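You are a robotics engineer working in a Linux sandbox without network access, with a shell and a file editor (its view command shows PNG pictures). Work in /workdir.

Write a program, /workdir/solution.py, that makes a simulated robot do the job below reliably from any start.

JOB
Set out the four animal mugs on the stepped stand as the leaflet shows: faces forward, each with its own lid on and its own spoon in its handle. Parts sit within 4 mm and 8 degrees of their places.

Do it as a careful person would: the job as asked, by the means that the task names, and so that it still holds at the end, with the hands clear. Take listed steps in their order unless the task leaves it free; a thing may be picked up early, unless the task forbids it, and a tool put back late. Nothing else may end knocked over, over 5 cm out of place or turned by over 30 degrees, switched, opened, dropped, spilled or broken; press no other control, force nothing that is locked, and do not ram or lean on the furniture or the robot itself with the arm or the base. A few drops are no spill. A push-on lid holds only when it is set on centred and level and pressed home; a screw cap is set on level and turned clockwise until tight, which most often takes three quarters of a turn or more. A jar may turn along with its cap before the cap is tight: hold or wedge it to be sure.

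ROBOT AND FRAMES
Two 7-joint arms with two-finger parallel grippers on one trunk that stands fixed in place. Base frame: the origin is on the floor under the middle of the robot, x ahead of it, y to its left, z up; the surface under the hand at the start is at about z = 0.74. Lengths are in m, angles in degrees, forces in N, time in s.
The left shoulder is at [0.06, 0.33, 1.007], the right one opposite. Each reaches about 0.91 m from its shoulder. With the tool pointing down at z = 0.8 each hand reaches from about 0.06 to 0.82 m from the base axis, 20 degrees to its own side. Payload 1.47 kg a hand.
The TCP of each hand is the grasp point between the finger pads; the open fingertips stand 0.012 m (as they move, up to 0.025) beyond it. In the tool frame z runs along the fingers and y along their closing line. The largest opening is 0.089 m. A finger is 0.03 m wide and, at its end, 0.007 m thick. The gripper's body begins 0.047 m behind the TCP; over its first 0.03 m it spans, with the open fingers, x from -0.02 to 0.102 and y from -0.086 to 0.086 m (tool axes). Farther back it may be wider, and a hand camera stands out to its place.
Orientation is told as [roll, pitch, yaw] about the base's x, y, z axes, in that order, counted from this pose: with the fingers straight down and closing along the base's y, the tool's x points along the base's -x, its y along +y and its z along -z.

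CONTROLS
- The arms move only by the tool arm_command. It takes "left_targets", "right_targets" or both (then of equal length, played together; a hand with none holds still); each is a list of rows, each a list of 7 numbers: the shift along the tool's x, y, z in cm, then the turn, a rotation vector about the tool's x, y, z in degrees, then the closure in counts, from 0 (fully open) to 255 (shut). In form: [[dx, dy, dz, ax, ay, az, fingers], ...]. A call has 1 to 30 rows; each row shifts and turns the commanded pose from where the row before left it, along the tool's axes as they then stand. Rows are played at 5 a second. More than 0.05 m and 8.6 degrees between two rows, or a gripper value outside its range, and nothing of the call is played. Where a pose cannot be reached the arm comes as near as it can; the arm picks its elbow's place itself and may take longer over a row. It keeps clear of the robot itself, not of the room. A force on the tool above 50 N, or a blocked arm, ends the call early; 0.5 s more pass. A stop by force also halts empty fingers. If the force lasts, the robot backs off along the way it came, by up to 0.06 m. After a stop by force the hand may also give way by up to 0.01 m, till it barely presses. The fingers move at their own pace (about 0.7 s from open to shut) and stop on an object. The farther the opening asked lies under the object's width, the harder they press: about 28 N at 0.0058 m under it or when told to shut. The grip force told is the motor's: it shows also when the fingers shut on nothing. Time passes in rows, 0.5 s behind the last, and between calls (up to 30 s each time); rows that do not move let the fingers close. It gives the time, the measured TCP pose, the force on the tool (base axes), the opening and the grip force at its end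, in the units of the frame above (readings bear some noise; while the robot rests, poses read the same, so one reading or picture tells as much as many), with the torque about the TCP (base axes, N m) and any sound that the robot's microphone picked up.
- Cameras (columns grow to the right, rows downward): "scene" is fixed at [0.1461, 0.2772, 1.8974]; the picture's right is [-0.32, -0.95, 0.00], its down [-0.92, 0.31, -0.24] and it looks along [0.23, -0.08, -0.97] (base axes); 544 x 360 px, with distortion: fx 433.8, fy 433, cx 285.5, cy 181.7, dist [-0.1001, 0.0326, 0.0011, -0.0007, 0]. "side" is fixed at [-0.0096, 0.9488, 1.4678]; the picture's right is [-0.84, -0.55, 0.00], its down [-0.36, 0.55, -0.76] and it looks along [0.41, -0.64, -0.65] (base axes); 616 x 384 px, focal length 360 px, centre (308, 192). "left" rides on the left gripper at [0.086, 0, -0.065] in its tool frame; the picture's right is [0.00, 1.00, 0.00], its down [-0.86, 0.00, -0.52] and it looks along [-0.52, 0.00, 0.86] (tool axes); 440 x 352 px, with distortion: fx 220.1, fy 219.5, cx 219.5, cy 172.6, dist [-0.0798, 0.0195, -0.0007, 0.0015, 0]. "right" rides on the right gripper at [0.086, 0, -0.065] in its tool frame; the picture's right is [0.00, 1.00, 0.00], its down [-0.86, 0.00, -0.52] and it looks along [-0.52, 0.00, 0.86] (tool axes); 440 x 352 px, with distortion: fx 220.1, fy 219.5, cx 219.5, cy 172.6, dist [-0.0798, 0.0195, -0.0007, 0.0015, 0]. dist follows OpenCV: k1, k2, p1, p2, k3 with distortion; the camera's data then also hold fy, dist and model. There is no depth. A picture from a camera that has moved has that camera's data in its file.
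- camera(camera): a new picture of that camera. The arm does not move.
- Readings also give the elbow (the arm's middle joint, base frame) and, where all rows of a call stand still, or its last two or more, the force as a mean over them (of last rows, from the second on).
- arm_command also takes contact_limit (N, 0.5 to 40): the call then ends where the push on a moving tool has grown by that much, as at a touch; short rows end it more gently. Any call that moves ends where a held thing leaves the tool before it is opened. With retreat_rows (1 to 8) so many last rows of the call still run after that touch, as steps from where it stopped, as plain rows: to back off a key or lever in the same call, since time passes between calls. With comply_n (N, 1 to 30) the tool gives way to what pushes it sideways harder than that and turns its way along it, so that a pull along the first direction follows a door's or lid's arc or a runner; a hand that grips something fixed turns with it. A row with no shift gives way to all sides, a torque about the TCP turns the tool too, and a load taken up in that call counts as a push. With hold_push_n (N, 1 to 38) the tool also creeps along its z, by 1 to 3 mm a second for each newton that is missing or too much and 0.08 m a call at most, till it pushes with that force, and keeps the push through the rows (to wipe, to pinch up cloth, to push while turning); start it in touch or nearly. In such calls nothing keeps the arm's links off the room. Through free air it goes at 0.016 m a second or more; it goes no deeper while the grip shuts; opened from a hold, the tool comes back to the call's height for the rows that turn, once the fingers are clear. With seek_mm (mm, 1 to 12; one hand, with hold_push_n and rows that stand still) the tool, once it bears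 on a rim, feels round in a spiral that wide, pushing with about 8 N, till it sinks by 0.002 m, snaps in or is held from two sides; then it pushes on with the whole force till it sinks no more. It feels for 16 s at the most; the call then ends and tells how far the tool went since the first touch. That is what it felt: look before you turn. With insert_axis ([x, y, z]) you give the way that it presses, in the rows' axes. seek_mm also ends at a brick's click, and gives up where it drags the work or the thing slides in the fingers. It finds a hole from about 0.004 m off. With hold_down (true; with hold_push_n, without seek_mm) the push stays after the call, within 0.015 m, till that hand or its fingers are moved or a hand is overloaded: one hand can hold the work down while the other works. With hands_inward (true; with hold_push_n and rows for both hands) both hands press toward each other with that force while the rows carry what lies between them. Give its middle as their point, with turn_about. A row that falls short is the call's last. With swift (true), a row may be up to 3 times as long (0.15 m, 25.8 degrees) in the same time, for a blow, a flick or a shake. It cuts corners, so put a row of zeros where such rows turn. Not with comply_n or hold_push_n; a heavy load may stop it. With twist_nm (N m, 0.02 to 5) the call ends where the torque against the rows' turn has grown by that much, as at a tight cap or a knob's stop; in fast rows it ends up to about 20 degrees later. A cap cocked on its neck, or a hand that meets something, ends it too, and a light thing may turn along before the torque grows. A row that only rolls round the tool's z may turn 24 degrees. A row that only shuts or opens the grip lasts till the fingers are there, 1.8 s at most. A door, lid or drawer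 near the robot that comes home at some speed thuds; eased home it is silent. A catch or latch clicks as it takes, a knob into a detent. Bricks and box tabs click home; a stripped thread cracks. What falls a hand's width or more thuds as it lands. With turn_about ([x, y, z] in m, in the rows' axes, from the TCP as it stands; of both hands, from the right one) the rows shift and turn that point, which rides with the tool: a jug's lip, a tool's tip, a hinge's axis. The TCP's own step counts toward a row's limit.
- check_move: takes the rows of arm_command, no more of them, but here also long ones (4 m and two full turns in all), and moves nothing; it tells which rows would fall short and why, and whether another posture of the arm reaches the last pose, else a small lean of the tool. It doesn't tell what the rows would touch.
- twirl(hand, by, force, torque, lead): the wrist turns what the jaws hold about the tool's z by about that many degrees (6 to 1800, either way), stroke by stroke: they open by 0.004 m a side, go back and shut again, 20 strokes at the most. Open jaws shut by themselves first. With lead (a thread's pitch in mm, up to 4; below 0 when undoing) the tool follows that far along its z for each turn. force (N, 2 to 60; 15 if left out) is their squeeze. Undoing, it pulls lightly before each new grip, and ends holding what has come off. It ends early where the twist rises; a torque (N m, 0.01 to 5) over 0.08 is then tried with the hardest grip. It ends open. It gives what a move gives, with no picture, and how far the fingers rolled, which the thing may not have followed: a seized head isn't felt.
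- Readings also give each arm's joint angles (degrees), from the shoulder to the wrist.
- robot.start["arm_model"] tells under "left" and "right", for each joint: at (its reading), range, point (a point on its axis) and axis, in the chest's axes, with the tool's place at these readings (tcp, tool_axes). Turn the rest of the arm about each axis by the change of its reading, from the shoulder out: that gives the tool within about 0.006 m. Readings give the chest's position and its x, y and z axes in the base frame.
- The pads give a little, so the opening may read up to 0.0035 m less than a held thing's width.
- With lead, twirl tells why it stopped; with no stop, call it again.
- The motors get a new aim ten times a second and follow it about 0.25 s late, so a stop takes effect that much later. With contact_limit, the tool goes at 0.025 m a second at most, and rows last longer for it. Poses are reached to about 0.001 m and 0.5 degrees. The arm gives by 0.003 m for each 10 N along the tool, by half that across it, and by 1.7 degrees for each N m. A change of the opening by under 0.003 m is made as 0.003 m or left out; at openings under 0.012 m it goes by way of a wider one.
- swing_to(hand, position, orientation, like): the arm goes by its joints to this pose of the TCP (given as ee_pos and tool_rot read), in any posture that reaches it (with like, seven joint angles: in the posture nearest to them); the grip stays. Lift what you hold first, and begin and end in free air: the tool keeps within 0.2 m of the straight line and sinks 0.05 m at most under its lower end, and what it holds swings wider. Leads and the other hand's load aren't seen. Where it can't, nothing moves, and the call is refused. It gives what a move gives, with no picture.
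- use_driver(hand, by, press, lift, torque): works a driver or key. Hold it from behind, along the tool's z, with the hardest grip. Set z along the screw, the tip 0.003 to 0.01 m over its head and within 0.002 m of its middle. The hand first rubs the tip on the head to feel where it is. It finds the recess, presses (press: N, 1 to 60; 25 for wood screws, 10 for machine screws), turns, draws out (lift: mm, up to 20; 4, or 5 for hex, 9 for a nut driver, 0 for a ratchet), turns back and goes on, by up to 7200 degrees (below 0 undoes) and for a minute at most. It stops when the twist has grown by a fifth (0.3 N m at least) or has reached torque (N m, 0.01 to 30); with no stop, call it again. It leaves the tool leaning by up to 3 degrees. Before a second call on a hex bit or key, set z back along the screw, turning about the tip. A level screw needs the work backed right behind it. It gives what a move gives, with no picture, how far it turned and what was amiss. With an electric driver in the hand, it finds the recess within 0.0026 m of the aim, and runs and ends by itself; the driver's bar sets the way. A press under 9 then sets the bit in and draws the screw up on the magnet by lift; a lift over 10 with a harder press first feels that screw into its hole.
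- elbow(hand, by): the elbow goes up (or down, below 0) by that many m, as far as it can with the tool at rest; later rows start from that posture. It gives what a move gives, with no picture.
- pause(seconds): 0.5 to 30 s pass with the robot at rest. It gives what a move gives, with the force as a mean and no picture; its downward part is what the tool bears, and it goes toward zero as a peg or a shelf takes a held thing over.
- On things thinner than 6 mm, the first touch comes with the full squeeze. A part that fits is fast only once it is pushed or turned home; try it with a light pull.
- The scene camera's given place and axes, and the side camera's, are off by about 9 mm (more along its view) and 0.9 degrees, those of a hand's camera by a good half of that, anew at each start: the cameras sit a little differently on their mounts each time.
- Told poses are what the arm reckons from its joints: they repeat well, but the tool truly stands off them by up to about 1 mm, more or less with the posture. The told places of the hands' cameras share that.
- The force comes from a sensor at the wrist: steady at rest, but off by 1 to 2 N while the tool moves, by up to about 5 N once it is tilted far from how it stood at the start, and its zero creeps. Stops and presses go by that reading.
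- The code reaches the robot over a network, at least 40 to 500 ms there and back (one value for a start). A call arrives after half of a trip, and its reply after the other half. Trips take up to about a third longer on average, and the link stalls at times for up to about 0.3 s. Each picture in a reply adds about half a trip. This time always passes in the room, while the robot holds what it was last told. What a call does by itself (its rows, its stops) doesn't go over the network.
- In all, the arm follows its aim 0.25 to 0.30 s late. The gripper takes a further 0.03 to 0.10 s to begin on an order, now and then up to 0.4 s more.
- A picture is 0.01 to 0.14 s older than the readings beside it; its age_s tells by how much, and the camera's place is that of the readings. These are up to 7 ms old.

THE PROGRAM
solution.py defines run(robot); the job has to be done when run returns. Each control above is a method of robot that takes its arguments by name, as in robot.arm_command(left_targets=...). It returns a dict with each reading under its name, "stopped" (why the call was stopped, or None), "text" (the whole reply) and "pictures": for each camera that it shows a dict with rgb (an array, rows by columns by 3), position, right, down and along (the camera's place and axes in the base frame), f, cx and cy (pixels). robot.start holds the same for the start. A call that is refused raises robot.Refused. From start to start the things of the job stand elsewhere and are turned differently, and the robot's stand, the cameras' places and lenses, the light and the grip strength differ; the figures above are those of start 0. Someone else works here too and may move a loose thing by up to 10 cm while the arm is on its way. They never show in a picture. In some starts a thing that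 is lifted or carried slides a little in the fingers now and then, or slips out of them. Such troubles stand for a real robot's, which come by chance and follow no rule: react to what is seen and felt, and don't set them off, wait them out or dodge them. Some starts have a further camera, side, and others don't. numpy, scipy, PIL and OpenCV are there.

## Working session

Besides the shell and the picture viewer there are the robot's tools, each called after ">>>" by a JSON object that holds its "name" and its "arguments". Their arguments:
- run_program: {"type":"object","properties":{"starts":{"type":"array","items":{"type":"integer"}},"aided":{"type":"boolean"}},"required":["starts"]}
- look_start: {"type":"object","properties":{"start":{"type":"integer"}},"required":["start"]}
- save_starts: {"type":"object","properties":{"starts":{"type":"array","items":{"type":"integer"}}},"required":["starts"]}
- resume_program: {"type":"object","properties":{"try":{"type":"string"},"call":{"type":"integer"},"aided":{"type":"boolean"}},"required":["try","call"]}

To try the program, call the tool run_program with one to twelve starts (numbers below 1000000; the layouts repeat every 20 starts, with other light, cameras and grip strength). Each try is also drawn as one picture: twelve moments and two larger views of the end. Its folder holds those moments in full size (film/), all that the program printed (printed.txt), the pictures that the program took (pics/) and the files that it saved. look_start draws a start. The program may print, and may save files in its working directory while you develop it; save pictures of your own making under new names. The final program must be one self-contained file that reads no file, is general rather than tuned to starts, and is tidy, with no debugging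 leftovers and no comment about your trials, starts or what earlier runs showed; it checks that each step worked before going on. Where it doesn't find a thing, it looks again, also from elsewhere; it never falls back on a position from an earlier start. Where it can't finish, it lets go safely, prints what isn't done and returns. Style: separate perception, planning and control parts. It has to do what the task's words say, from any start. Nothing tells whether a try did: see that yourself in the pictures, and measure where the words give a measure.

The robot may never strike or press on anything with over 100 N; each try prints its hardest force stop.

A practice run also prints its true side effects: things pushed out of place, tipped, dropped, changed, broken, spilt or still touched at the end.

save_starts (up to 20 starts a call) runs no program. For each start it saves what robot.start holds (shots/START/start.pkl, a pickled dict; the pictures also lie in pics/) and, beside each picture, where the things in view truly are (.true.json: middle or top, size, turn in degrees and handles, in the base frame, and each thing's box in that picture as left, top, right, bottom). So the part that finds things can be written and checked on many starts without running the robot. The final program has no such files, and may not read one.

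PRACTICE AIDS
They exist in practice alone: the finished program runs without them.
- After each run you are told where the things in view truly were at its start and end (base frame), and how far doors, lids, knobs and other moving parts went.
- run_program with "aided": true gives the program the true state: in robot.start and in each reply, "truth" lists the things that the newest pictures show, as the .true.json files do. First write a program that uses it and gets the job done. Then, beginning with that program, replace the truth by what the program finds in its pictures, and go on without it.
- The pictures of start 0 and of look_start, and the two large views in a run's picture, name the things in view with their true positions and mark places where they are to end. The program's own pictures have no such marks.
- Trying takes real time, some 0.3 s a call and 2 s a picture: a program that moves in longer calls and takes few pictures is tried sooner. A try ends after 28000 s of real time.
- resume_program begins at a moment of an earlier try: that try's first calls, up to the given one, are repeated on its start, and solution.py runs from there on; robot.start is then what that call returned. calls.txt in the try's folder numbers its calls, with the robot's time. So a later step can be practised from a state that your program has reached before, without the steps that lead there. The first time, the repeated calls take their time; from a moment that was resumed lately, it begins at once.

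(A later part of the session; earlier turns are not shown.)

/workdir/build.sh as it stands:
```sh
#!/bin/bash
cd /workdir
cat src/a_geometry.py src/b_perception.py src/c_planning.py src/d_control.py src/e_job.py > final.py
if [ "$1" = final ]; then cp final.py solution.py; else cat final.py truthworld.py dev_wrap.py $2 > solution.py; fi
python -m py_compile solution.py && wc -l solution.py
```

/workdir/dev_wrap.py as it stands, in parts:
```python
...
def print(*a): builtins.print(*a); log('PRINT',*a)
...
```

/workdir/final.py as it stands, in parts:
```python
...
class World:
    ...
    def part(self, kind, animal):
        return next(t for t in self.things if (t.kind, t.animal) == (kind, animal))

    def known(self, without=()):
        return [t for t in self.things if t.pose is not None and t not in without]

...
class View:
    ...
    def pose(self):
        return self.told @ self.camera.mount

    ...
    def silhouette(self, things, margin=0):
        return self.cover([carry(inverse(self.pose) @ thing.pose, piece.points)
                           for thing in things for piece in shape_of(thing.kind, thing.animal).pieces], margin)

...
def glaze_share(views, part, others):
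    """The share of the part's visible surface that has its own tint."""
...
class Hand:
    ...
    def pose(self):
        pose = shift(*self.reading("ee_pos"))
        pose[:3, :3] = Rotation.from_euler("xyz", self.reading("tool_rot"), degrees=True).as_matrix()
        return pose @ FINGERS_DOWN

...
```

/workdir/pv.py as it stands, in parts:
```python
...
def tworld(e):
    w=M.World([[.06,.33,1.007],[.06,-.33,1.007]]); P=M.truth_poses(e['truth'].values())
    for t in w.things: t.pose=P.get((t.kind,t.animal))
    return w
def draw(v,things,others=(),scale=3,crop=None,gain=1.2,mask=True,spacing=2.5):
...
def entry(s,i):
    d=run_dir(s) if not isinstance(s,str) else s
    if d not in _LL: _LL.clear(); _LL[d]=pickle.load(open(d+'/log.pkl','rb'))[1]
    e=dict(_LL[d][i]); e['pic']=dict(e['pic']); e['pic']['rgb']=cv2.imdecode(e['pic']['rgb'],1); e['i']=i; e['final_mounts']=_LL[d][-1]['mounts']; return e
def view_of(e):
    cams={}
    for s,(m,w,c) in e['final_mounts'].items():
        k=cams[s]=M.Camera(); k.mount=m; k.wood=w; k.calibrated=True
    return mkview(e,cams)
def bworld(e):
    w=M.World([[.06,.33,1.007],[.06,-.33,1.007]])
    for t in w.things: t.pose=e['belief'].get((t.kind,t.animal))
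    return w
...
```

```bash
cd /workdir && cat src/c_planning.py src/d_control.py
```

```text
# =============================================================================
# Planning
# =============================================================================

class Arm:
    """Kinematics of one arm, solved with the upper arm's roll held at zero."""

    def __init__(self, model, chest):
        self.zero = np.radians(model["at"])
        self.limits = np.radians(model["range"]) + np.array([6, -6]) * DEG
        self.limits[3, 0] = 32 * DEG  # the elbow stays bent, so that short moves stay precise
        self.points = np.array(model["point"]) + chest
        self.axes = unit(np.array(model["axis"], float))
        self.cross = np.array([np.cross(np.eye(3), axis) for axis in self.axes])
        self.tool = shift(*(np.array(model["tcp"]) + chest))
        self.tool[:3, :3] = Rotation.from_matrix(np.array(model["tool_axes"]).T).as_matrix()
        self.shoulder = self.points[0]
        self.sense = np.sign(self.axes[0, 2])

    def forward(self, joints):
        """Tool poses, and each joint's point and axis, for rows of joint angles."""
        moved = np.tile(np.eye(4), (len(joints), 1, 1))
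        points, axes = [], []
        for j, (point, axis, cross) in enumerate(zip(self.points, self.axes, self.cross)):
            points.append(carry(moved, point))
            axes.append(moved[:, :3, :3] @ axis)
            angle = (joints[:, j] - self.zero[j])[:, None, None]
            step = np.tile(np.eye(4), (len(joints), 1, 1))
            step[:, :3, :3] += np.sin(angle) * cross + (1 - np.cos(angle)) * (cross @ cross)
            step[:, :3, 3] = point - step[:, :3, :3] @ point
            moved = moved @ step
        return moved @ self.tool, np.stack(points, 1), np.stack(axes, 1)

    def solve(self, poses, seed=None):
        """Joint angles for a stack of tool poses, and which of them are within reach."""
        joints = np.zeros((len(poses), 7))
        if seed is None:
            wrist = carry(poses, np.array([0, 0, -0.247])) - self.shoulder
            bearing = np.arctan2(wrist[:, 1], wrist[:, 0])
            yaw = np.arctan2(-poses[:, 0, 1], poses[:, 1, 1])
            joints[:] = 0, 0.2, 0, 1.9, 0, 1.1, 0
            joints[:, 0] = self.sense * bearing
            joints[:, 6] = self.sense * wrap(np.pi - yaw + bearing)
        else:
            joints[:] = seed
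        miss = np.ones(len(poses))
        busy = np.arange(len(poses))
        for _ in range(25):
            tool, points, axes = self.forward(joints[busy])
            error = np.c_[poses[busy, :3, 3] - tool[:, :3, 3],
                          0.3 * rotvec_of(poses[busy] @ inverse(tool))]
            miss[busy] = np.linalg.norm(error, axis=1)
            rates = np.concatenate([np.cross(axes, tool[:, None, :3, 3] - points), 0.3 * axes], 2)
            rates[:, 2] = 0
            normal = rates.transpose(0, 2, 1) @ rates + 1e-4 * np.eye(6)
            step = (rates @ np.linalg.solve(normal, error[..., None]))[..., 0]
            joints[busy] += step / np.maximum(1, np.abs(step).max(1, keepdims=True) / 0.4)
            busy = busy[miss[busy] > 1e-4]
            if not len(busy):
                break
        if seed is None:
            joints[:, 6] = wrap(joints[:, 6])
        return joints, (miss < 5e-4) & self.allows(joints)

    def allows(self, joints):
        within = ((joints > self.limits[:, 0]) & (joints < self.limits[:, 1])).all(1)
        unfolded = (joints[:, 3] < 166 * DEG) & (joints[:, 5] > 8 * DEG) & (np.abs(joints[:, 4]) < 95 * DEG)
        return within & unfolded


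def hand_points(opening):
    """Points on the hand in the tool frame: the fingers and the bulk behind them."""
    fingers = [finger_points(opening, side) for side in (-1, 1)]
    palm = grid((-0.03, 0, 0.03), (-0.04, -0.02, 0, 0.02, 0.04), (-0.06,))
    camera = grid((0.045, 0.064, 0.083, 0.102), (-0.024, -0.008, 0.008, 0.024), (-0.047, -0.09))
    wrist = [circle(0, 0, z, 0.055, 10) for z in (-0.09, -0.12, -0.16, -0.2, -0.25)]
    return np.vstack([*fingers, palm, camera, *wrist])


def solid_points(kind):
    """Points on the outside of a part, in its frame."""
    points = []
    for frame, half, rounding in SOLIDS[kind]:
        around = circle(0, 0, 0, 1, 16 if half[0] > 0.02 else 8)
        around[:, :2] = np.sign(np.round(around[:, :2], 6)) * (half[:2] - rounding) + around[:, :2] * rounding
        levels = np.linspace(-half[2], half[2], 2 + int(half[2] / 0.012))
        points += [carry(frame, around + z * UP) for z in levels]
    return np.vstack(points)


@dataclass(frozen=True)
class Handling:
    """How a kind of part is handled."""
    width: float  # between the pads
    opening: float  # of the fingers on the way in and out
    draw: float  # straight way up that frees the fingers from it, or it from its holder
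    insert: float  # straight way down into its seat
    stand_off: float  # above the grasp, where the hand looks before it goes in
    hover: float  # above the goal, where it looks before it sets the part down


HANDLING = {"mug": Handling(0.073, WIDE_OPEN, 0.04, 0.012, 0.08, 0.03),
            "lid": Handling(0.017, 0.040, 0.03, 0.014, 0.07, 0.045),
            "spoon": Handling(0.0063, 0.028, 0.038, 0.057, 0.06, 0.078),
            "lying spoon": Handling(0.0063, 0.031, 0.055, 0.038, 0.08, 0.05),
            **dict.fromkeys(("face-up mug", "face-down mug"), Handling(0.074, WIDE_OPEN, 0.06, 0.015, 0.1, 0.04))}


@dataclass(eq=False)
class Grasp:
    tool: np.ndarray  # the tool's pose in the part's frame
    cost: float


def grasps_of(kind):
    """The ways to take a part: a spot on it is brought to a spot on the pads. The angles are in degrees."""
    def grasp(spot, yaw, lean, pad, cost):
        tool = shift(*spot) @ turn(z=yaw * DEG) @ turn(y=lean * DEG) @ FINGERS_DOWN @ shift(*-np.array(pad))
        return Grasp(tool, cost + abs(lean) / 12)

    tip = tip_reach(HANDLING[kind].width)
    leans = (0, -12, 12, -24, 24, -36, 36)
    if kind == "mug":
        return [grasp(0.060 * UP, yaw + side, lean, (0, 0, 0), 0.5 * (side == 0) + abs(yaw) / 60)
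                for yaw in range(-50, 51, 10) for side in (180, 0) for lean in leans]
    if kind == "lid":
        return [grasp(0.030 * UP, yaw + side, lean, (lean / 6000, 0, tip - 0.008), abs(yaw) / 12)
                for yaw in (0, -12, 12) for side in (180, 0) for lean in leans]
    if kind == "spoon":
        hiding = 6  # from this lean on, the fingers hide ever more of the stem from the camera
        return [grasp(0.095 * UP, side, lean, (0, 0, tip - 0.012), 0.3 * (side == 180) + max(0, lean / hiding - 1))
                for side in (180, 0) for lean in leans + (-6, 6, -18, 18, -30, 30, -44, 44)]
    # To stand a lying part up, the hand leans toward its top, and grips with the pads' lowest corners.
    if kind == "lying spoon":
        holds = ((0, 0), (-0.02, 0), (-0.04, 0), (0.01, 24), (0.01, 36), (0.01, 45))
        return [grasp((0, y, 0.0033), 90 * side, lean * side, (-0.0135 * side * (lean > 0), 0, tip - 0.0018),
                      -lean / 12) for side in (1, -1) for y, lean in holds]
    holds = ((-0.01, -20), (-0.01, 0), (0, 0), (0.007, 34), (0.007, 45), (0.007, 56))
    return [grasp((0, y, MUG_RADIUS), 90 * side, lean * side, (-0.005 * side * np.sign(lean), 0, tip - 0.009), 0)
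            for side in (1, -1) for y, lean in holds]


@dataclass
class Transfer:
    side: str
    grasp: Grasp
    goal: np.ndarray
    cost: float


def look_pose(target, yaw, elevation, distance, pitch=0.0):
    """The tool pose whose camera sees the target along yaw and down by elevation; pitch lifts the fingers."""
    camera = turn(z=yaw) @ turn(y=elevation + CAMERA_TILT - 90 * DEG) @ FINGERS_DOWN @ CAMERA_ON_TOOL
    camera[:3, 3] = target
    return camera @ shift(z=-distance) @ turn(x=-pitch) @ inverse(CAMERA_ON_TOOL)


def tool_pose(x, y, z, yaw, lean=0):
    """A tool pose with the fingers down or leaning toward the camera; the angles are in degrees."""
    return upright(x, y, z, yaw * DEG) @ turn(y=lean * DEG) @ FINGERS_DOWN


# Where each hand waits while the other works, and from where it overlooks the table, high above all on it.
PARKING = {"left": tool_pose(0.22, 0.68, 1.13, 200), "right": tool_pose(0.22, -0.66, 1.13, 150)}
OVERVIEWS = {
    "right": [tool_pose(0.30, -0.08, 1.18, 0, 3), tool_pose(0.42, 0.05, 1.18, -90, 6),
              tool_pose(0.55, -0.22, 1.2, 180, 26), tool_pose(0.50, 0.02, 1.2, 180, 26)],
    "left": [tool_pose(0.30, 0.26, 1.18, 20, 3), tool_pose(0.30, 0.58, 1.18, 5, 3),
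             tool_pose(0.55, 0.64, 1.2, 180, 26), tool_pose(0.55, 0.40, 1.2, 180, 26),
             tool_pose(0.50, 0.15, 1.2, 180, 26), tool_pose(0.42, -0.05, 1.18, 130, 26)],
}


@dataclass
class Sight:
    """A wish for a view; see look_pose. `slack` is the play in yaw, and the subject does not count as in the way."""
    target: np.ndarray
    yaw: float
    elevation: float
    distance: float
    pitch: float = 0.0
    slack: float = 40 * DEG
    subject: tuple = None


class Planner:
    TRAVEL_GAP = 0.022
    GRASP_GAP = 0.003

    def __init__(self, world, arms):
        self.world, self.arms = world, arms

    def rate(self, side, part, grasps, pose, rise):
        """What each grasp costs with the part at a pose and up to `rise` above it; inf if it is no good."""
        arm = self.arms[side]
        tools = pose @ np.array([g.tool for g in grasps])
        low, good = arm.solve(tools)
        high, reached = arm.solve(shift(z=rise) @ tools, low)
        good &= reached
        cost = np.full(len(grasps), np.inf)
        if good.any():
            handling, others = HANDLING[part.kind], self.world.known([part])
            gap, lowest = 1.0, 0.005 * (part.kind == "lying spoon")  # the fingers all but touch what it lies on
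            for opening, heights in ((handling.opening, np.linspace(lowest, rise, 3)), (handling.width, (lowest,))):
                for z in heights:
                    gap = np.minimum(gap, clearance(carry(shift(z=z) @ tools[good], hand_points(opening)), others))
            stretch = np.maximum(0, 1 - np.minimum(low, high)[good, 3] / (62 * DEG))
            wound = np.maximum(0, np.abs(low[good, 6]) / (150 * DEG) - 1)
            cramped = np.maximum(0, 1 - gap / 0.015)
            cost[good] = np.where(gap > self.GRASP_GAP, 6 * stretch + 15 * wound + 5 * cramped ** 2, np.inf)
        return cost

    def rate_pick(self, side, part, grasps, pose):
        return self.rate(side, part, grasps, pose, self.draw_of(part.kind, pose))

    def rate_place(self, side, part, grasps, pose):
        return self.rate(side, part, grasps, pose, max(HANDLING[part.kind].insert, HANDLING[part.kind].draw))

    @staticmethod
    def draw_of(kind, pose):
        """How far a part is lifted straight up; a spoon sits deeper in a handle than in the block."""
        seated = kind == "spoon" and pose[2, 3] > TABLE + LOW_STEP
        return HANDLING[kind].insert if seated else HANDLING[kind].draw

    def above(self, side, tool, least, wish):
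        """A pose `wish` above the tool's; at the arm's limit, one that is lower or nearer the shoulder."""
        arm = self.arms[side]
        inward = unit((arm.shoulder - tool[:3, 3]) * (1, 1, 0))
        steps = grid(np.linspace(max(wish, least), least, 4), (0, 0.25, 0.5, -0.25))
        poses = np.array([shift(*(z * UP + k * (z - least) * inward)) @ tool for z, k in steps])
        good = arm.solve(poses)[1]
        return poses[np.argmax(good)] if good.any() else poses[-1]

    def transfer(self, part, goals, handicaps):
        """The best way to bring a part to one of the goals, or else to a spot from where that can be done."""
        grasps = grasps_of(part.kind)
        own = np.array([g.cost for g in grasps])
        picks = {s: own + self.rate_pick(s, part, grasps, part.pose) for s in self.arms}
        places = {s: np.array([self.rate_place(s, part, grasps, goal) for goal in goals]) for s in self.arms}
        options = [Transfer(s, grasps[np.argmin(costs)], goal, costs.min() + handicaps[s])
                   for s in self.arms for goal, costs in zip(goals, picks[s] + places[s])]
        best = min(options, key=lambda option: option.cost)
        if not np.isfinite(best.cost):
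            best = self.relay(part, grasps, picks, {s: own + places[s].min(0) for s in self.arms}) or best
        if not np.isfinite(best.cost):
            raise Setback(f"no way to bring the {part} to its place")
        return best

    def free_spots(self, part):
        """Spots where a part can wait: empty handles for a spoon, else room amid the things on the table."""
        others = self.world.known([part])
        if part.kind == "spoon":
            return np.array([seat[:3, 3] for seat in self.world.empty_handles()]).reshape(-1, 3)
        corners = np.array([t.pose[:2, 3] for t in self.world.known() if t.kind != "arm base"], np.float32)
        outline = cv2.convexHull(corners)
        spots = grid(*(np.arange(lo, hi, 0.03) for lo, hi in zip(corners.min(0), corners.max(0))), [TABLE])
        spots = spots[[cv2.pointPolygonTest(outline, (float(x), float(y)), False) > 0 for x, y, _ in spots]]
        room = np.vstack([circle(0, 0, z, r, 12) for z in (0.012, 0.06) for r in (0.015, 0.045)])
        return spots[clearance(spots[:, None] + room, others, table=False) > 0.03]

    def resting_poses(self, part, sides):
        """Level poses at a few free spots that the given arms reach with ease."""
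        spots = self.free_spots(part)
        strain = sum(np.abs(np.linalg.norm((spots - self.arms[s].shoulder)[:, :2], axis=1) - 0.45) for s in sides)
        easiest = spots[np.argsort(strain)[:12]]
        return [upright(*spot, yaw * DEG) for spot in easiest[::1 + len(easiest) // 5] for yaw in range(0, 360, 60)]

    def relay(self, part, grasps, picks, places):
        """A transfer to a spot on the table from where one of the arms can finish."""
        options = []
        for first, second in itertools.product(self.arms, repeat=2):
            ins = [i for i in np.argsort(picks[first])[:4] if np.isfinite(picks[first][i])]
            outs = [i for i in np.argsort(places[second])[:4] if np.isfinite(places[second][i])]
            for pose in self.resting_poses(part, (first, second)) if ins and outs else []:
                down = picks[first][ins] + self.rate_place(first, part, [grasps[i] for i in ins], pose)
                on = places[second][outs] + self.rate_pick(second, part, [grasps[i] for i in outs], pose)
                options.append(Transfer(first, grasps[ins[np.argmin(down)]], pose, down.min() + on.min()))
        return min(options, key=lambda option: option.cost, default=None)

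    def viewpoints(self, sight, handicaps):
        """Arms and free poses with a clear sight of the target, the most like the wish first."""
        changes = grid(np.linspace(-sight.slack, sight.slack, 9), np.array([0, 10, 20, 30, -10]) * DEG,
                       (0, 0.04, 0.09, 0.15))
        poses = np.array([look_pose(sight.target, sight.yaw + a, sight.elevation + e, sight.distance + d, sight.pitch)
                          for a, e, d in changes])
        good = clearance(carry(poses, hand_points(WIDE_OPEN)), self.world.known()) > 0.028
        costs = np.abs(changes) @ (1, 1.5, 6)
        if sight.subject is not None:
            eyes = (poses @ CAMERA_ON_TOOL)[:, None, None, :3, 3]
            ends = np.vstack([circle(*sight.target, 0.03, 6), sight.target])[:, None]
            lines = ends + (eyes - ends) * np.linspace(0.05, 0.8, 30)[:, None]
            blocked = (clearance(lines, self.world.known(sight.subject), table=False) < 0.002).mean(1)
            good &= blocked < 0.5
            costs += 4 * blocked
        options = [(costs[i] + handicap / 5, side, poses[i]) for side, handicap in handicaps.items()
                   for i in np.flatnonzero(good & self.arms[side].solve(poses)[1])]
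        return [option[1:] for option in sorted(options, key=lambda option: option[0])]

    def route(self, side, start, joints, goal, points, without=(), stride=70 * DEG):
        """A low, clear way: straight up, swings by the joints of up to a stride each, straight down to the goal.

        Returns the tool poses at its corners, each with the joints that it is swung to
        or None for a straight move.
        """
        arm, things = self.arms[side], self.world.known(without)
        goal_joints, reached = arm.solve(goal[None])
        if not reached[0]:
            raise Setback(f"the {side} arm cannot reach that pose")

        def gap_of(poses):
            return clearance(carry(poses, points), things).min()

        def exits(pose, seed):
            """Poses above a pose, to or from which a straight move is clear."""
            inward = unit((arm.shoulder - pose[:3, 3]) * (1, 1, 0))
            steps = grid((0, 0.02, 0.04, 0.06, 0.09, 0.12, 0.16, 0.2, 0.25, 0.3), (0, 0.3, -0.3))
            poses = np.array([shift(*(z * (UP + k * inward))) @ pose for z, k in steps])
            solved, good = arm.solve(poses, seed)
            least = min(gap_of(pose[None]) - 0.001, 0.012)
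            found = {}
            for (z, _), via, angles in zip(steps[good], poses[good], solved[good]):
                if z not in found and gap_of(blend(pose, via, np.linspace(0, 1, 2 + int(z / 0.02)))) > least:
                    found[z] = z, via, angles
            return list(found.values()) or [(0.0, pose, seed)]

        def swing(a, b):
            count = 3 + int(np.abs((b - a) * (1, 1, 1, 1, 0.4, 0.4, 0.25)).max() / 0.035)
            return arm.forward(np.linspace(a, b, count))[0]

        best = None
        pairs = itertools.product(exits(start, joints), exits(goal, goal_joints[0]))
        for out, into in sorted(pairs, key=lambda pair: pair[0][0] + pair[1][0]):
            gap = gap_of(swing(out[2], into[2]))
            if best is None or gap > best[0]:
                best = gap, [out, into]
            if gap > self.TRAVEL_GAP:
                break
        gap, (out, into) = best
        stops = [out[2], into[2]]
        if gap < self.TRAVEL_GAP:
            for lean, bend in ((-15, 115), (-35, 125)):
                between = (out[2] + into[2]) / 2
                between[1:6] = np.array([lean, 0, bend, 0, 180 + lean - bend]) * DEG
                detour = min(gap_of(swing(out[2], between)), gap_of(swing(between, into[2])))
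                if detour > gap:
                    gap, stops = detour, [out[2], between, into[2]]
        if gap < 0.008:
            raise Setback(f"no clear way for the {side} hand")
        corners = [(out[1], None)] if out[0] else []
        for a, b in zip(stops, stops[1:]):
            legs = np.linspace(a, b, 2 + int(np.abs((b - a) * (1, 1, 1, 1, 0.5, 0.5, 0.5)).max() / stride))[1:]
            corners += zip(arm.forward(legs)[0], legs)
        corners[-1] = into[1], into[2]
        return corners + ([(goal, None)] if into[0] else [])


# =============================================================================
# Control
# =============================================================================

class Hand:
    """One arm and its gripper. Rows continue from the commanded pose, so that is tracked."""

    def __init__(self, robot, side):
        self.robot, self.side = robot, side
        self.reply = robot.start
        self.aim = self.pose
        self.counts = 0
        self.parked = False

    def reading(self, name):
        return self.reply[f"{self.side}_{name}"]

    @property
    def pose(self):
        pose = shift(*self.reading("ee_pos"))
        pose[:3, :3] = Rotation.from_euler("xyz", self.reading("tool_rot"), degrees=True).as_matrix()
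        return pose @ FINGERS_DOWN

    @property
    def joints(self):
        return np.radians(self.reading("joint angles"))

    @property
    def width(self):
        return self.reading("grip_width")

    def call(self, control, **arguments):
        try:
            self.reply = getattr(self.robot, control)(**arguments)
        except self.robot.Refused as refusal:
            raise Refusal(f"the {self.side} arm refused {control}: {refusal}") from None
        return self.reply["stopped"]

    def settle(self):
        self.call("pause", seconds=0.5)

    def rows_to(self, goal, stride):
        distance, angle = apart(self.aim, goal)
        count = int(max(distance / stride, angle / (8 * DEG))) + 1
        poses = blend(self.aim, goal, np.linspace(0, 1, count + 1))
        steps = inverse(poses[:-1]) @ poses[1:]
        return np.c_[100 * steps[:, :3, 3], np.degrees(rotvec_of(steps)), np.full(count, self.counts)].tolist()

    def slide(self, goal, stride=0.03, touch=None, rest=True):
        """Moves straight to a pose. With `touch` (N) it ends at a contact; tells whether it met one."""
        rows = self.rows_to(goal, stride) + [[0, 0, 0, 0, 0, 0, self.counts]] * (2 if rest else 0)
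        limit = {"contact_limit": touch} if touch else {}
        self.parked = False
        for first in range(0, len(rows), 30):
            stopped = self.call("arm_command", **{f"{self.side}_targets": rows[first:first + 30]}, **limit)
            if stopped:
                self.settle()
                self.aim = self.on_line(goal)
                if touch and "force" in stopped:
                    return True
                raise Setback(f"the {self.side} hand was stopped: {stopped}")
        self.arrive(goal)
        return False

    def on_line(self, goal):
        """Where the commanded pose lies after a stop: on its line, as far along as the tool got."""
        way = (goal - self.aim)[:3, 3]
        share = np.clip((self.pose - self.aim)[:3, 3] @ way / max(way @ way, 1e-9), 0, 1)
        aim = blend(self.aim, goal, [share])[0]
        distance, angle = apart(aim, self.pose)
        return aim if distance < 0.002 and angle < 1.5 * DEG else self.pose

    def arrive(self, goal):
        self.aim = goal
        distance, angle = apart(goal, self.pose)
        if distance > 0.008 or angle > 4 * DEG:
            self.settle()
            distance, angle = apart(goal, self.pose)
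            if distance > 0.005 or angle > 3 * DEG:
                self.aim = self.pose
                raise Setback(f"the {self.side} hand fell short of its pose")

    def swing(self, goal, joints):
        orientation = Rotation.from_matrix((goal @ FINGERS_DOWN)[:3, :3]).as_euler("xyz", degrees=True)
        self.parked = False
        stopped = self.call("swing_to", hand=self.side, position=goal[:3, 3].tolist(),
                            orientation=orientation.tolist(), like=np.degrees(joints).tolist())
        if stopped:
            self.settle()
            self.aim = self.pose
            raise Setback(f"the {self.side} hand was stopped: {stopped}")
        self.arrive(goal)

    def follow(self, corners):
        """Goes along a planned route and comes to rest."""
        for pose, joints in corners:
            if joints is None:
                self.slide(pose, stride=0.04, rest=False)
            else:
                self.swing(pose, joints)
        self.settle()

    def set_opening(self, opening):
        counts = int(round(255 * (1 - opening / WIDE_OPEN)))
        if counts != self.counts:
            self.counts = counts
            self.call("arm_command", **{f"{self.side}_targets": [[0, 0, 0, 0, 0, 0, counts]]})

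    def picture(self):
        return self.robot.camera(camera=self.side)["pictures"][self.side]
```

```bash
cd /workdir && cat dev_wrap.py && cat pv.py && cat odd.py && ls runs | tail -15 && ls runs/030_start4290 && ./build.sh
```

```text
# ---------------- development logging (not part of the final program) ----------------
import pickle, sys, time, traceback, builtins
np.set_printoptions(precision=1,suppress=True,linewidth=200)
_out=open('dev.txt','w')
def log(*a): builtins.print(*a,file=_out,flush=True)
def print(*a): builtins.print(*a); log('PRINT',*a)
def _six(T): return np.r_[1000*T[:3,3],np.degrees(rotvec_of(T))]
def _stack():
    f=sys._getframe(2); names=[]; part=None
    while f:
        n=f.f_code.co_name
        if n in('overlook','comb','survey','find_again','study_lid','study_spoon','review','reach_for','watch','set_down','put_back','move','set_out','verify','lift'): names.append(n)
        if n=='set_out': part=f.f_locals.get('part')
        f=f.f_back
    return (str(part).replace(' ','_')+':' if part else '')+'/'.join(n for n in names[::-1] if n!='set_out')
class Rec:
    def __init__(s,robot):
        s.robot=robot; s.start=robot.start; s.Refused=robot.Refused; s.log=[]; s.truth={}; s.last=robot.start; s.n=0; s.note(robot.start); s.job=None; s.fresh=[]
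    def note(s,r):
        for t in r.get('truth',[]) or []: s.truth[t['name']]=t
    def __getattr__(s,name):
        def f(**k):
            try: r=getattr(s.robot,name)(**k)
            except s.Refused as e: s.n+=1; log('  REFUSED',s.n,_stack(),str(e)[:150]); raise
            s.n+=1; s.note(r)
            if name=='camera':
                pic=dict(r['pictures'][k['camera']]); pic['rgb']=cv2.imencode('.png',pic['rgb'])[1]; s.fresh=[t['name'] for t in r.get('truth',[]) or []]
                s.log.append(dict(tag=_stack(),side=k['camera'],pic=pic,truth=dict(s.truth),fresh=s.fresh,call=s.n,read={a:b for a,b in s.last.items() if a not in('pictures','text','truth','arm_model')},
                    aim=s.job.rig.hands[k['camera']].aim,belief={(t.kind,t.animal):t.pose for t in s.job.world.things},mounts={a:(c.mount,c.wood,c.calibrated) for a,c in s.job.rig.perception.cameras.items()}))
            else:
                s.last=r
                if r['stopped'] and not ('as much as was asked' in r['stopped'] and 'set_down' in _stack()): log('  STOP',s.n,_stack(),r['stopped'][:200])
            return r
        return f
    def err(s,thing):
        if thing.kind=='lying spoon' and thing.pose is not None:
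            ts=[t for n,t in s.truth.items() if NAMES.get(n)==('spoon',thing.animal)]
            return f"dc{1000*(carry(thing.pose@SPOON_LAID,np.array([0,0,.055]))-ts[0]['centre'])} yaw{yaw_of(thing.pose)/DEG:.0f}/{ts[0]['yaw']} tilt{ts[0]['tilt']}" if ts else ''
        if thing.kind in FALLEN and thing.pose is not None:
            ts=[t for n,t in s.truth.items() if NAMES.get(n)==('mug',thing.animal)]
            return f"dc{1000*(carry(thing.pose@FALLEN[thing.kind][1],np.array([.0175,0,.036]))-ts[0]['centre'])} dh{1000*(carry(thing.pose@FALLEN[thing.kind][1],np.array([.064,0,.039]))-ts[0]['handles'][0])} tilt{ts[0]['tilt']}" if ts else ''
        ts=[t for n,t in s.truth.items() if NAMES.get(n)==(thing.kind,thing.animal)]
        if not ts or thing.pose is None: return ''
        P=thing.pose
        if thing.kind=='spoon': P=P@shift(z=.055); P=upright(P[0,3],P[1,3],P[2,3]-.055,yaw_of(P))
        e=_six(inverse(truth_pose(ts[0]))@P); return f"err{e[[0,1,2,5]]}"+(f" TILT{ts[0]['tilt']}" if ts[0]['tilt']>2 else '')+('' if ts[0]['name'] in s.fresh else ' (old)')
R=None
def _wrap(cls,name,after):
    orig=getattr(cls,name)
    def f(self,*a,**k):
        pre=[x.pose if isinstance(x,Thing) else None for x in a]
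        try: r=orig(self,*a,**k)
        except Setback as e:
            if name in('move','study','survey'): log(f'  SETBACK {name} n{R.n} p{len(R.log)-1}:',e)
            raise
        after(self,r,pre,*a,**k); return r
    setattr(cls,name,f)
_m=[0]
def _refine(self,r,pre,*a,**k): _m[0]=r
_wrap(Perception,'refine',_refine)
def _at(): return f'n{R.n} p{len(R.log)-1}'
_wrap(Perception,'measure',lambda s,r,pre,views,t,doubts=None: log(f"  {_at()} measure {t} {'ok' if r else 'FAIL'} m{_m[0]:.2f} d{_six(inverse(pre[1])@t.pose)[[0,1,5]]} {R.err(t)}"))
_wrap(Perception,'measure_nudge',lambda s,r,pre,view,t,sp: log(f"  {_at()} nudge {t} d{_six(inverse(pre[1])@t.pose)[[0,1,5]]} misfit{s.world.misfit(t):.2f} {R.err(t)}"))
_wrap(Perception,'measure_mouth',lambda s,r,pre,view,t: log(f"  {_at()} base {t} d{_six(inverse(pre[1])@t.pose)[[0,1,5]]} {R.err(t)}"))
_wrap(Perception,'belies',lambda s,r,pre,view,t: r and log(f'  {_at()} BELIES {t} FAIL m{s.match([view],t,0.003):.2f} {R.err(t)}'))
def _shows(s,r,pre,views,t):
    if views and sys._getframe(2).f_code.co_name not in('measure','<genexpr>','find_spoons','choose') or 'review' in _stack(): log(f"  {_at()} shows {t} {'ok' if r else 'FAIL'} m{s.match(views,t,0.003):.2f}"+(f" g{glaze_share(views,t,s.world.known()):.2f}" if t.animal else '')+f" {R.err(t)}"+(' review' if 'review' in _stack() else ''))
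_wrap(Perception,'shows',_shows)
_ms=mark_strengths
def mark_strengths(*a):
    r=_ms(*a); log(f"  {_at()} marks {a[1]}",[round(float(x),2) for x in r]); return r
_choose=Perception.choose
def _choose2(s,views,t,peaks,*a,**k):
    r=_choose(s,views,t,peaks,*a,**k); log(f"  {_at()} choose {t}",sorted([round(float(p[0]),2) for p in peaks])[::-1][:3],f"m{s.match(best_views(views,t,5),t):.2f}" if r else 'none'); return r
Perception.choose=_choose2
_wrap(Perception,'measure_held',lambda s,r,pre,view,t,tool: log(f"  {_at()} held {t} m{s.match([view],t):.2f} d{_six(inverse(pre[1])@t.pose)} togoal{_six(inverse(s.world.goal_of(t))@t.pose) if t.kind in PART_KINDS else ''} {R.err(t)}"))
_wrap(Perception,'find_missing',lambda s,r,pre,views,around=None: log(f"  {_at()} find_missing({len(views)}) still missing:",[str(t) for t in s.world.missing() if t.kind not in FALLEN]))
_wrap(Planner,'transfer',lambda s,r,pre,part,goal,h: log(f"{part} {r.side} grasp{np.round(Rotation.from_matrix((r.grasp.tool@FINGERS_DOWN)[:3,:3]).as_euler('xyz',degrees=True))} cost{r.cost:.1f}"+('' if any(r.goal is g for g in goal) else ' RELAY'),'t',R.last['t']))
def _survey(s,r,pre):
    log('survey',_at(),'glare',{k:round(float(v),2) for k,v in s.rig.glare.items()},[_six(c.mount) for c in s.perception.cameras.values()])
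    log('   ',' | '.join(f"{t} {R.err(t).replace(' (old)','')}" for t in s.world.things if R.err(t)))
_wrap(Scout,'survey',_survey)
_wrap(Scout,'study',lambda *a: None)
_wrap(Scout,'find_again',lambda s,r,pre,t,spot: log(f"  {_at()} FIND_AGAIN {t}",('NOT FOUND' if t in s.world.missing() else 'OTHER WAY UP') if t.pose is None else f"d{_six(inverse(pre[0])@t.pose)} {R.err(t)}"))
_wrap(Handler,'move',lambda s,r,pre,t,goal: log(f"  {_at()} placed {t}"+(f" togoal{_six(inverse(s.world.goal_of(t))@t.pose)[[0,1,2,5]]}" if t.kind in PART_KINDS else '')))
_wrap(Rig,'look_at',lambda s,r,pre,*a: r or log(f'  {_at()} NOVIEW',_stack()))
_init=Job.__init__
def _init2(self,robot): _init(self,robot); robot.job=self
Job.__init__=_init2
_run=run
_jr=Job.run
def _jr2(self):
    try: _jr(self)
    except Exception: log(traceback.format_exc()); raise
Job.run=_jr2
def run(robot):
    global R
    R=Rec(robot); t0=time.process_time()
    try: _run(R)
    except Exception: print(traceback.format_exc())
    log('end',_at(),'t',R.last['t'],'cpu',round(time.process_time()-t0))
    if R.truth:
        P=truth_poses(R.truth.values()); w=World([])
        for t in w.things: t.pose=P.get((t.kind,t.animal))
        log('TRUE',' | '.join(f"{t} {_six(inverse(w.goal_of(t))@t.pose)[[0,1,2,5]]}" for t in w.parts))
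    pickle.dump((robot.start,R.log),open('log.pkl','wb'))
from data import *
import sys,time,os
exe('src/a_geometry.py','src/b_perception.py','src/c_planning.py','truthworld.py')
import __main__ as M
globals().update({k:v for k,v in M.__dict__.items() if not k.startswith('__')})
def mkview(e,cams): 
    r=e['read']; side=e['side']; pose=M.shift(*r[side+'_ee_pos']); pose[:3,:3]=M.Rotation.from_euler('xyz',r[side+'_tool_rot'],degrees=True).as_matrix()
    v=M.View(cams[e['side']],e['pic'],pose@M.FINGERS_DOWN,r[side+'_grip_width']); v.e=e; v.tool=pose@M.FINGERS_DOWN; return v
def tworld(e):
    w=M.World([[.06,.33,1.007],[.06,-.33,1.007]]); P=M.truth_poses(e['truth'].values())
    for t in w.things: t.pose=P.get((t.kind,t.animal))
    return w
def draw(v,things,others=(),scale=3,crop=None,gain=1.2,mask=True,spacing=2.5):
    rgb=v.rgb*gain
    if mask: rgb=rgb+(1-v.free[...,None])*np.array([0,0,50])
    im=cv2.resize(rgb.clip(0,255).astype(np.uint8)[:,:,::-1],None,fx=scale,fy=scale,interpolation=cv2.INTER_CUBIC)
    for t in things:
        P,n=M.outline(v,t,others,spacing)
        if len(P):
            for u in v.project(M.carry(t.pose,P)): cv2.circle(im,(int(round((u[0]+.5)*scale-.5)),int(round((u[1]+.5)*scale-.5))),1 if scale>2 else 0,(255,255,0),-1)
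    if crop is not None:
        c,h=crop; c=v.project(c); c=np.clip(np.round(c),h,np.array(v.rgb.shape[1::-1])-h).astype(int); im=im[(c[1]-h)*scale:(c[1]+h)*scale,(c[0]-h)*scale:(c[0]+h)*scale]
    return np.ascontiguousarray(im)
def six(T): return np.r_[1000*T[:3,3],np.degrees(M.rotvec_of(T))]
def cams_of(d):
    m=pickle.load(open('mounts.pkl','rb'))[d]; cams={}
    for s,(mount,wood) in m.items():
        c=cams[s]=M.Camera(); c.mount=mount; c.wood=wood; c.calibrated=True
    return cams
def part_of(w,e): a,k=e['tag'].split('_')[:2]; return w.part(k,a)
def run_dir(s): return sorted(glob.glob(f'runs/*_start{s}'))[-1]
_LL={}
def entry(s,i):
    d=run_dir(s) if not isinstance(s,str) else s
    if d not in _LL: _LL.clear(); _LL[d]=pickle.load(open(d+'/log.pkl','rb'))[1]
    e=dict(_LL[d][i]); e['pic']=dict(e['pic']); e['pic']['rgb']=cv2.imdecode(e['pic']['rgb'],1); e['i']=i; e['final_mounts']=_LL[d][-1]['mounts']; return e
def view_of(e):
    cams={}
    for s,(m,w,c) in e['final_mounts'].items():
        k=cams[s]=M.Camera(); k.mount=m; k.wood=w; k.calibrated=True
    return mkview(e,cams)
def bworld(e):
    w=M.World([[.06,.33,1.007],[.06,-.33,1.007]])
    for t in w.things: t.pose=e['belief'].get((t.kind,t.animal))
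    return w
def tagpart(w,e): a,k=e['tag'].split(':')[0].split('_'); return w.part(k,a)
import sys,re,glob
import numpy as np
def nums(l,key):
    m=re.search(key+r'\[([^\]]*)\]',l); return np.array(m.group(1).split(),float) if m else None
for d in sorted(sum([glob.glob('runs/'+p+'*') for p in sys.argv[1:]],[])):
    print('==',d); last=None
    for l in open(d+'/dev.txt'):
        l=l.rstrip(); show=False
        if re.search('FAIL|STOP|SETBACK|FIND|NOVIEW|REFUSED|RELAY|Traceback|Error|still missing: \\[.+\\]',l): show=True
        if 'shows' in l and 'review' in l: continue
        e=nums(l,'err'); dd=nums(l,' d')
        if e is not None and l.startswith('  n'):
            yaw=abs((e[3]+90)%180-90) if 'lid' in l else abs(e[3])
            if np.hypot(e[0],e[1])>(3.6 if 'spoon' in l else 2.6) or yaw>(4 if 'lid' in l else 3) or abs(e[2])>5: show=True
        if ' held ' in l and dd is not None and (np.abs(dd[:3]).max()>12 or np.abs(dd[3:]).max()>8): show=True
        if ' marks ' in l:
            v=eval(l[l.index('['):])
            if not v or 0.4<np.mean(v)<0.75: show=True
        if l.startswith('TRUE'):
            bad=[]
            for t in l[5:].split(' | '):
                e=nums(t,' ')
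                if np.linalg.norm(e[:3])>2.4 or abs(e[3])>3: bad.append(t)
            print('  TRUE worst:',bad); continue
        if l.startswith('survey'):
            g=[float(x) for x in re.findall(r"': ([\d.]+)",l)]
            if max(g)>0.03: print('  glare',g)
        if l.startswith('PRINT') and ('Not in' in l or 'Cannot' in l or 'Cannot' in l): show=True
        key=re.sub(r'n\d+ p\d+','',l)
        if show and key!=last: print(re.sub(r'\s+',' ',l)[:190]); last=key
029_start378
029_start379
029_start380
030_start4101
030_start4122
030_start4143
030_start4164
030_start4185
030_start4206
030_start4227
030_start4248
030_start4269
030_start4290
030_start4311
030_start4332
calls.txt
film
film.png
pics
printed.txt
solution.py
2152 solution.py
```

>>> {"name": "run_program", "arguments": {"starts": [4290], "aided": true}}

```text
start 4290: the program ran to its end; ended at 719 s after 476 calls; force stops 0; side effects: none; picture: runs/031_start4290/film.png
truly, at the start (base frame, m): stepped mug stand middle [0.558, 0.202, 0.773], turned -92.0 degrees; bunny mug middle [0.754, 0.369, 0.776], turned 10.0 degrees; bunny lid middle [0.601, -0.122, 0.762], turned -91.0 degrees; pink china spoon middle [0.722, -0.087, 0.803], turned -74.0 degrees; frog mug middle [0.791, 0.542, 0.776], turned 55.0 degrees; frog lid middle [0.522, -0.013, 0.758], turned 179.0 degrees; green china spoon middle [0.75, -0.187, 0.803], turned -74.0 degrees; fox mug middle [0.613, 0.684, 0.776], turned 110.0 degrees; fox lid middle [0.491, -0.131, 0.758], turned -111.0 degrees; orange china spoon middle [0.736, -0.137, 0.803], turned -74.0 degrees; koala mug middle [0.546, 0.544, 0.776], turned 171.0 degrees; koala lid middle [0.519, -0.271, 0.758], turned 113.0 degrees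; grey china spoon middle [0.708, -0.037, 0.803], turned -74.0 degrees; spoon block middle [0.73, -0.111, 0.758], turned -74.0 degrees
truly, at the end (base frame, m): stepped mug stand middle [0.558, 0.202, 0.773], turned -92.0 degrees; bunny mug middle [0.621, 0.276, 0.838], turned -92.0 degrees; bunny lid middle [0.621, 0.293, 0.889], turned -92.0 degrees; pink china spoon middle [0.619, 0.229, 0.877], turned -92.0 degrees; frog mug middle [0.616, 0.124, 0.838], turned -92.0 degrees; frog lid middle [0.617, 0.141, 0.885], turned -92.0 degrees; green china spoon middle [0.615, 0.078, 0.877], turned -92.0 degrees; fox mug middle [0.506, 0.28, 0.8], turned -92.0 degrees; fox lid middle [0.507, 0.298, 0.847], turned -93.0 degrees; orange china spoon middle [0.504, 0.233, 0.839], turned -92.0 degrees; koala mug middle [0.501, 0.126, 0.8], turned -92.0 degrees; koala lid middle [0.501, 0.144, 0.847], turned -93.0 degrees; grey china spoon middle [0.499, 0.08, 0.839], turned -93.0 degrees
All parts are in their places.
```

```bash
cd /workdir && cat runs/030_start4290/printed.txt; head -c 1500 runs/030_start4290/calls.txt; ls runs/030_start4290/pics | grep png | tr '\n' ' ' | head -c 4000; echo; cat runs/030_start4290/pics/$(ls runs/030_start4290/pics | grep json | sed -n 8p); python odd.py 031; grep -n "koala spoon" runs/031_start4290/dev.txt | cut -c1-200
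```

```text
Not in place: the koala spoon (no way to bring the koala lying spoon to its place)
1 2.0 s swing_to
2 4.7 s swing_to
3 5.7 s pause
4 7.5 s swing_to
5 8.6 s pause
6 8.7 s camera
7 11.4 s swing_to
8 12.5 s pause
9 12.6 s camera
10 14.7 s swing_to
11 15.8 s pause
12 15.9 s camera
13 17.4 s swing_to
14 18.5 s pause
15 18.5 s camera
16 20.6 s swing_to
17 23.2 s swing_to
18 24.2 s pause
19 26.9 s swing_to
20 28.6 s swing_to
21 29.7 s pause
22 29.8 s camera
23 32.6 s swing_to
24 35.3 s swing_to
25 38.1 s swing_to
26 39.1 s pause
27 39.2 s camera
28 41.9 s swing_to
29 44.5 s swing_to
30 45.6 s pause
31 45.6 s camera
32 47.2 s swing_to
33 48.2 s pause
34 48.3 s camera
35 50.1 s swing_to
36 51.1 s pause
37 51.2 s camera
38 52.8 s swing_to
39 53.9 s pause
40 54.0 s camera
41 86.8 s swing_to
42 87.9 s pause
43 88.0 s camera
44 90.5 s swing_to
45 91.6 s pause
46 91.7 s camera
47 94.4 s swing_to
48 95.4 s pause
49 95.5 s camera
50 99.1 s swing_to
51 102.4 s swing_to
52 103.5 s pause
53 103.5 s camera
54 106.5 s swing_to
55 108.5 s swing_to
56 109.5 s pause
57 112.7 s swing_to
58 114.9 s swing_to
59 116.0 s pause
60 116.0 s camera
61 118.8 s swing_to
62 119.8 s pause
63 119.9 s camera
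64 122.5 s swing_to
65 123.6 s pause
66 123.6 s camera
67 126.5 s swing_to
68 127.6 s pause
69 127.6 s camera
70 133.8 s swing_to
71 136.5 s swing_to
72 137.6 s pause
73 141.2 s swing_to
74 142.3 s pause
75 142.3 s camera
76 144.3 s arm_command
77 146.9 s arm_command
78 147.0 s camera
79 148.8 s arm_command
80 150.4 s arm_command
81 152.0 s arm_command
82 154.3 s swing_to
83 156.6 s swing_to000_left.png 000_right.png 000_scene.png 000_side.png 007_right.png 011_right.png 014_right.png 018_right.png 027_left.png 033_left.png 038_left.png 042_left.png 045_left.png 049_left.png 053_left.png 056_left.png 060_left.png 065_left.png 074_right.png 077_right.png 081_right.png 084_right.png 092_left.png 095_left.png 1002_right.png 1007_right.png 1011_right.png 1015_right.png 1020_right.png 1024_right.png 1028_right.png 1035_left.png 104_left.png 108_left.png 113_left.png 116_left.png 119_left.png 126_left.png 131_left.png 135_left.png 140_left.png 143_left.png 152_left.png 157_left.png 161_left.png 167_left.png 170_left.png 178_left.png 182_left.png 186_left.png 191_left.png 196_left.png 201_left.png 206_left.png 209_left.png 217_left.png 221_left.png 229_left.png 236_right.png 242_right.png 246_right.png 250_right.png 254_right.png 263_left.png 266_left.png 273_left.png 277_left.png 285_left.png 291_right.png 296_right.png 301_right.png 304_right.png 311_right.png 315_right.png 323_right.png 328_right.png 332_right.png 342_left.png 345_left.png 352_left.png 356_left.png 365_left.png 372_right.png 378_right.png 381_right.png 388_right.png 392_right.png 396_right.png 401_right.png 404_right.png 412_left.png 415_left.png 423_left.png 427_left.png 431_left.png 437_left.png 441_left.png 449_right.png 454_right.png 458_right.png 462_right.png 467_right.png 470_right.png 473_right.png 476_right.png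 483_left.png 489_left.png 493_left.png 496_left.png 499_left.png 502_left.png 510_right.png 514_right.png 518_right.png 521_right.png 524_right.png 531_left.png 536_left.png 540_left.png 543_left.png 547_left.png 550_left.png 558_right.png 562_right.png 565_right.png 568_right.png 571_right.png 579_left.png 584_left.png 588_left.png 591_left.png 594_left.png 597_left.png 600_left.png 608_right.png 613_right.png 617_right.png 621_right.png 625_right.png 628_right.png 631_right.png 634_right.png 642_left.png 647_left.png 651_left.png 654_left.png 657_left.png 660_left.png 667_right.png 673_right.png 676_right.png 683_right.png 687_right.png 691_right.png 696_right.png 699_right.png 707_left.png 715_right.png 719_right.png 722_right.png 725_right.png 728_right.png 735_left.png 741_left.png 745_left.png 748_left.png 751_left.png 754_left.png 757_left.png 764_right.png 769_right.png 773_right.png 778_right.png 782_right.png 785_right.png 788_right.png 791_right.png 798_left.png 803_left.png 807_left.png 810_left.png 813_left.png 816_left.png 825_right.png 829_right.png 832_right.png 835_right.png 838_right.png 845_left.png 850_left.png 854_left.png 857_left.png 860_left.png 863_left.png 872_right.png 876_right.png 879_right.png 882_right.png 885_right.png 892_left.png 897_left.png 901_left.png 904_left.png 907_left.png 910_left.png 914_left.png 921_right.png 926_right.png 930_right.png 934_right.png 941_left.png 948_right.png 954_right.png 958_right.png 962_right.png 967_right.png 971_right.png 975_right.png 980_right.png 984_right.png 988_right.png 994_right.png 998_right.png 
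{"position": [0.5493, 0.0206, 1.2966], "right": [0.0043, -1.0, 0.0004], "down": [-0.9961, -0.0043, 0.0889], "along": [-0.0889, -0.0008, -0.9961], "f": 220.1, "cx": 219.5, "cy": 172.6, "fy": 219.5, "dist": [-0.0798, 0.0195, -0.0007, 0.0015, 0], "model": "radial", "age_s": 0.047}== runs/031_start4290
  glare [0.06, 0.0]
 n383 p80 shows koala spoon FAIL m0.40 g0.22 err[-0.9 -2.1 -0. 0. ]
 n390 p81 shows koala spoon FAIL m0.35 g0.24 err[-0.6 -2.3 -0. -0.2]
 SETBACK study n390 p81: the koala spoon is not where it was
 n399 p83 shows koala spoon FAIL m0.40 g0.18 err[-0.6 -2.3 -0. -0.2]
 n399 p83 find_missing(2) still missing: ['koala spoon']
 n402 p84 FIND_AGAIN koala spoon d[-0. 0. 0. -0. -0. -0.] err[-0.6 -2.3 -0. -0.2]
  TRUE worst: []
24:    frog mug err[-1.   0.7 -0.  -0.3] | bunny mug err[-0.5  0.3 -0.   0.8] | koala mug err[-0.3  0.3  0.  -1.2] | fox mug err[ 0.6  1.2 -0.  -2.2] | frog lid err[ -0.3   0.4   0.  179.5] | bunny li
142:  n383 p80 shows koala spoon FAIL m0.40 g0.22 err[-0.9 -2.1 -0.   0. ]
144:  n390 p81 shows koala spoon FAIL m0.35 g0.24 err[-0.6 -2.3 -0.  -0.2]
145:  SETBACK study n390 p81: the koala spoon is not where it was
146:  n399 p83 shows koala spoon FAIL m0.40 g0.18 err[-0.6 -2.3 -0.  -0.2]
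147:  n399 p83 find_missing(2) still missing: ['koala spoon']
150:  n402 p84 FIND_AGAIN koala spoon d[-0.  0.  0. -0. -0. -0.] err[-0.6 -2.3 -0.  -0.2]
152:  n406 p85 shows koala spoon ok m0.45 g0.34 err[-0.3 -2.6 -0.   0.1]
153:koala spoon right grasp[0. 0. 0.] cost2.4 t 615.4
154:  n420 p88 held koala spoon m0.53 d[-0.  -1.9  1.2 -0.6 -0.  -0. ] togoal[-0.4 -2.2 79.3 -0.7  0.2 -0.1] err[-0.3 -1.   1.3  0.6]
157:  n424 p89 held koala spoon m0.15 d[ 0.   1.8 -0.9  0.6 -0.  -0. ] togoal[ 0.   1.6  0.2  0.5 -0.2 -0.1] err[0.4 0.7 0.2 0.6]
159:  n432 p91 shows koala spoon ok m0.33 g0.62 err[-0.5 -0.6  0.   0.7]
162:  n432 p91 placed koala spoon togoal[-0.  0. -0. -0.]
186:  n473 p100 shows koala spoon ok m0.32 g0.42 err[ 0.3 -1.   0.   0.5] review
190:TRUE frog mug [-1.6  0.7  0.   0. ] | bunny mug [1.3 0.4 0.  0. ] | koala mug [0.4 0.7 0.  0. ] | fox mug [1.4 0.3 0.  0. ] | frog lid [0.5 0.4 0.  0. ] | bunny lid [ 0.5 -0.6  0.   0. ] | koala l
```

```bash
cd /workdir && export OMP_NUM_THREADS=1 OPENBLAS_NUM_THREADS=1 && cat > t_x.py <<'E'
from pv import *
ims=[]
for i in (80,81,83,85):
    e=entry(4290,i); v=view_of(e); w=bworld(e); tw=tworld(e); t=tw.part('spoon','koala')
    c=t.pose[:3,3]+[0,0,.06]
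    a=draw(v,[],crop=(c,60),scale=3,mask=False,gain=1.0)
    keep=v.rgb; v.rgb=np.dstack([v.tints['koala'],v.tints['pale'],v.tints['wood']])*255
    b=draw(v,[t],tw.known(),crop=(c,60),scale=3,mask=False,gain=1.0); v.rgb=keep
    ims.append(np.vstack([a,b]))
    m=v.silhouette([t]); logs=np.log(cv2.GaussianBlur(v.rgb,(0,0),.8)+4); ch=logs[...,:2]-logs[...,1:]; ch-=v.camera.wood-(0.24,0.32)
    print(i,e['side'],np.percentile((ch@[.6,.8])[m],[10,30,50,70,90]).round(2),np.percentile((ch@[.8,-.6])[m],[10,30,50,70,90]).round(2),v.camera.wood, M.glaze_share([v],t,tw.known()))
cv2.imwrite('v/x.png',np.hstack(ims))
E
python t_x.py
```

```text
80 left [0.05 0.11 0.15 0.18 0.39] [-0.03  0.01  0.02  0.03  0.04] [0.29 0.45] 0.26685598
81 right [0.07 0.12 0.21 0.27 0.38] [-0.02 -0.    0.01  0.02  0.03] [0.27 0.43] 0.22711384
83 right [0.09 0.2  0.29 0.32 0.52] [-0.06 -0.01  0.01  0.02  0.03] [0.27 0.43] 0.17145483
85 right [0.04 0.08 0.12 0.17 0.39] [-0.04  0.    0.02  0.03  0.04] [0.27 0.43] 0.3711155
```

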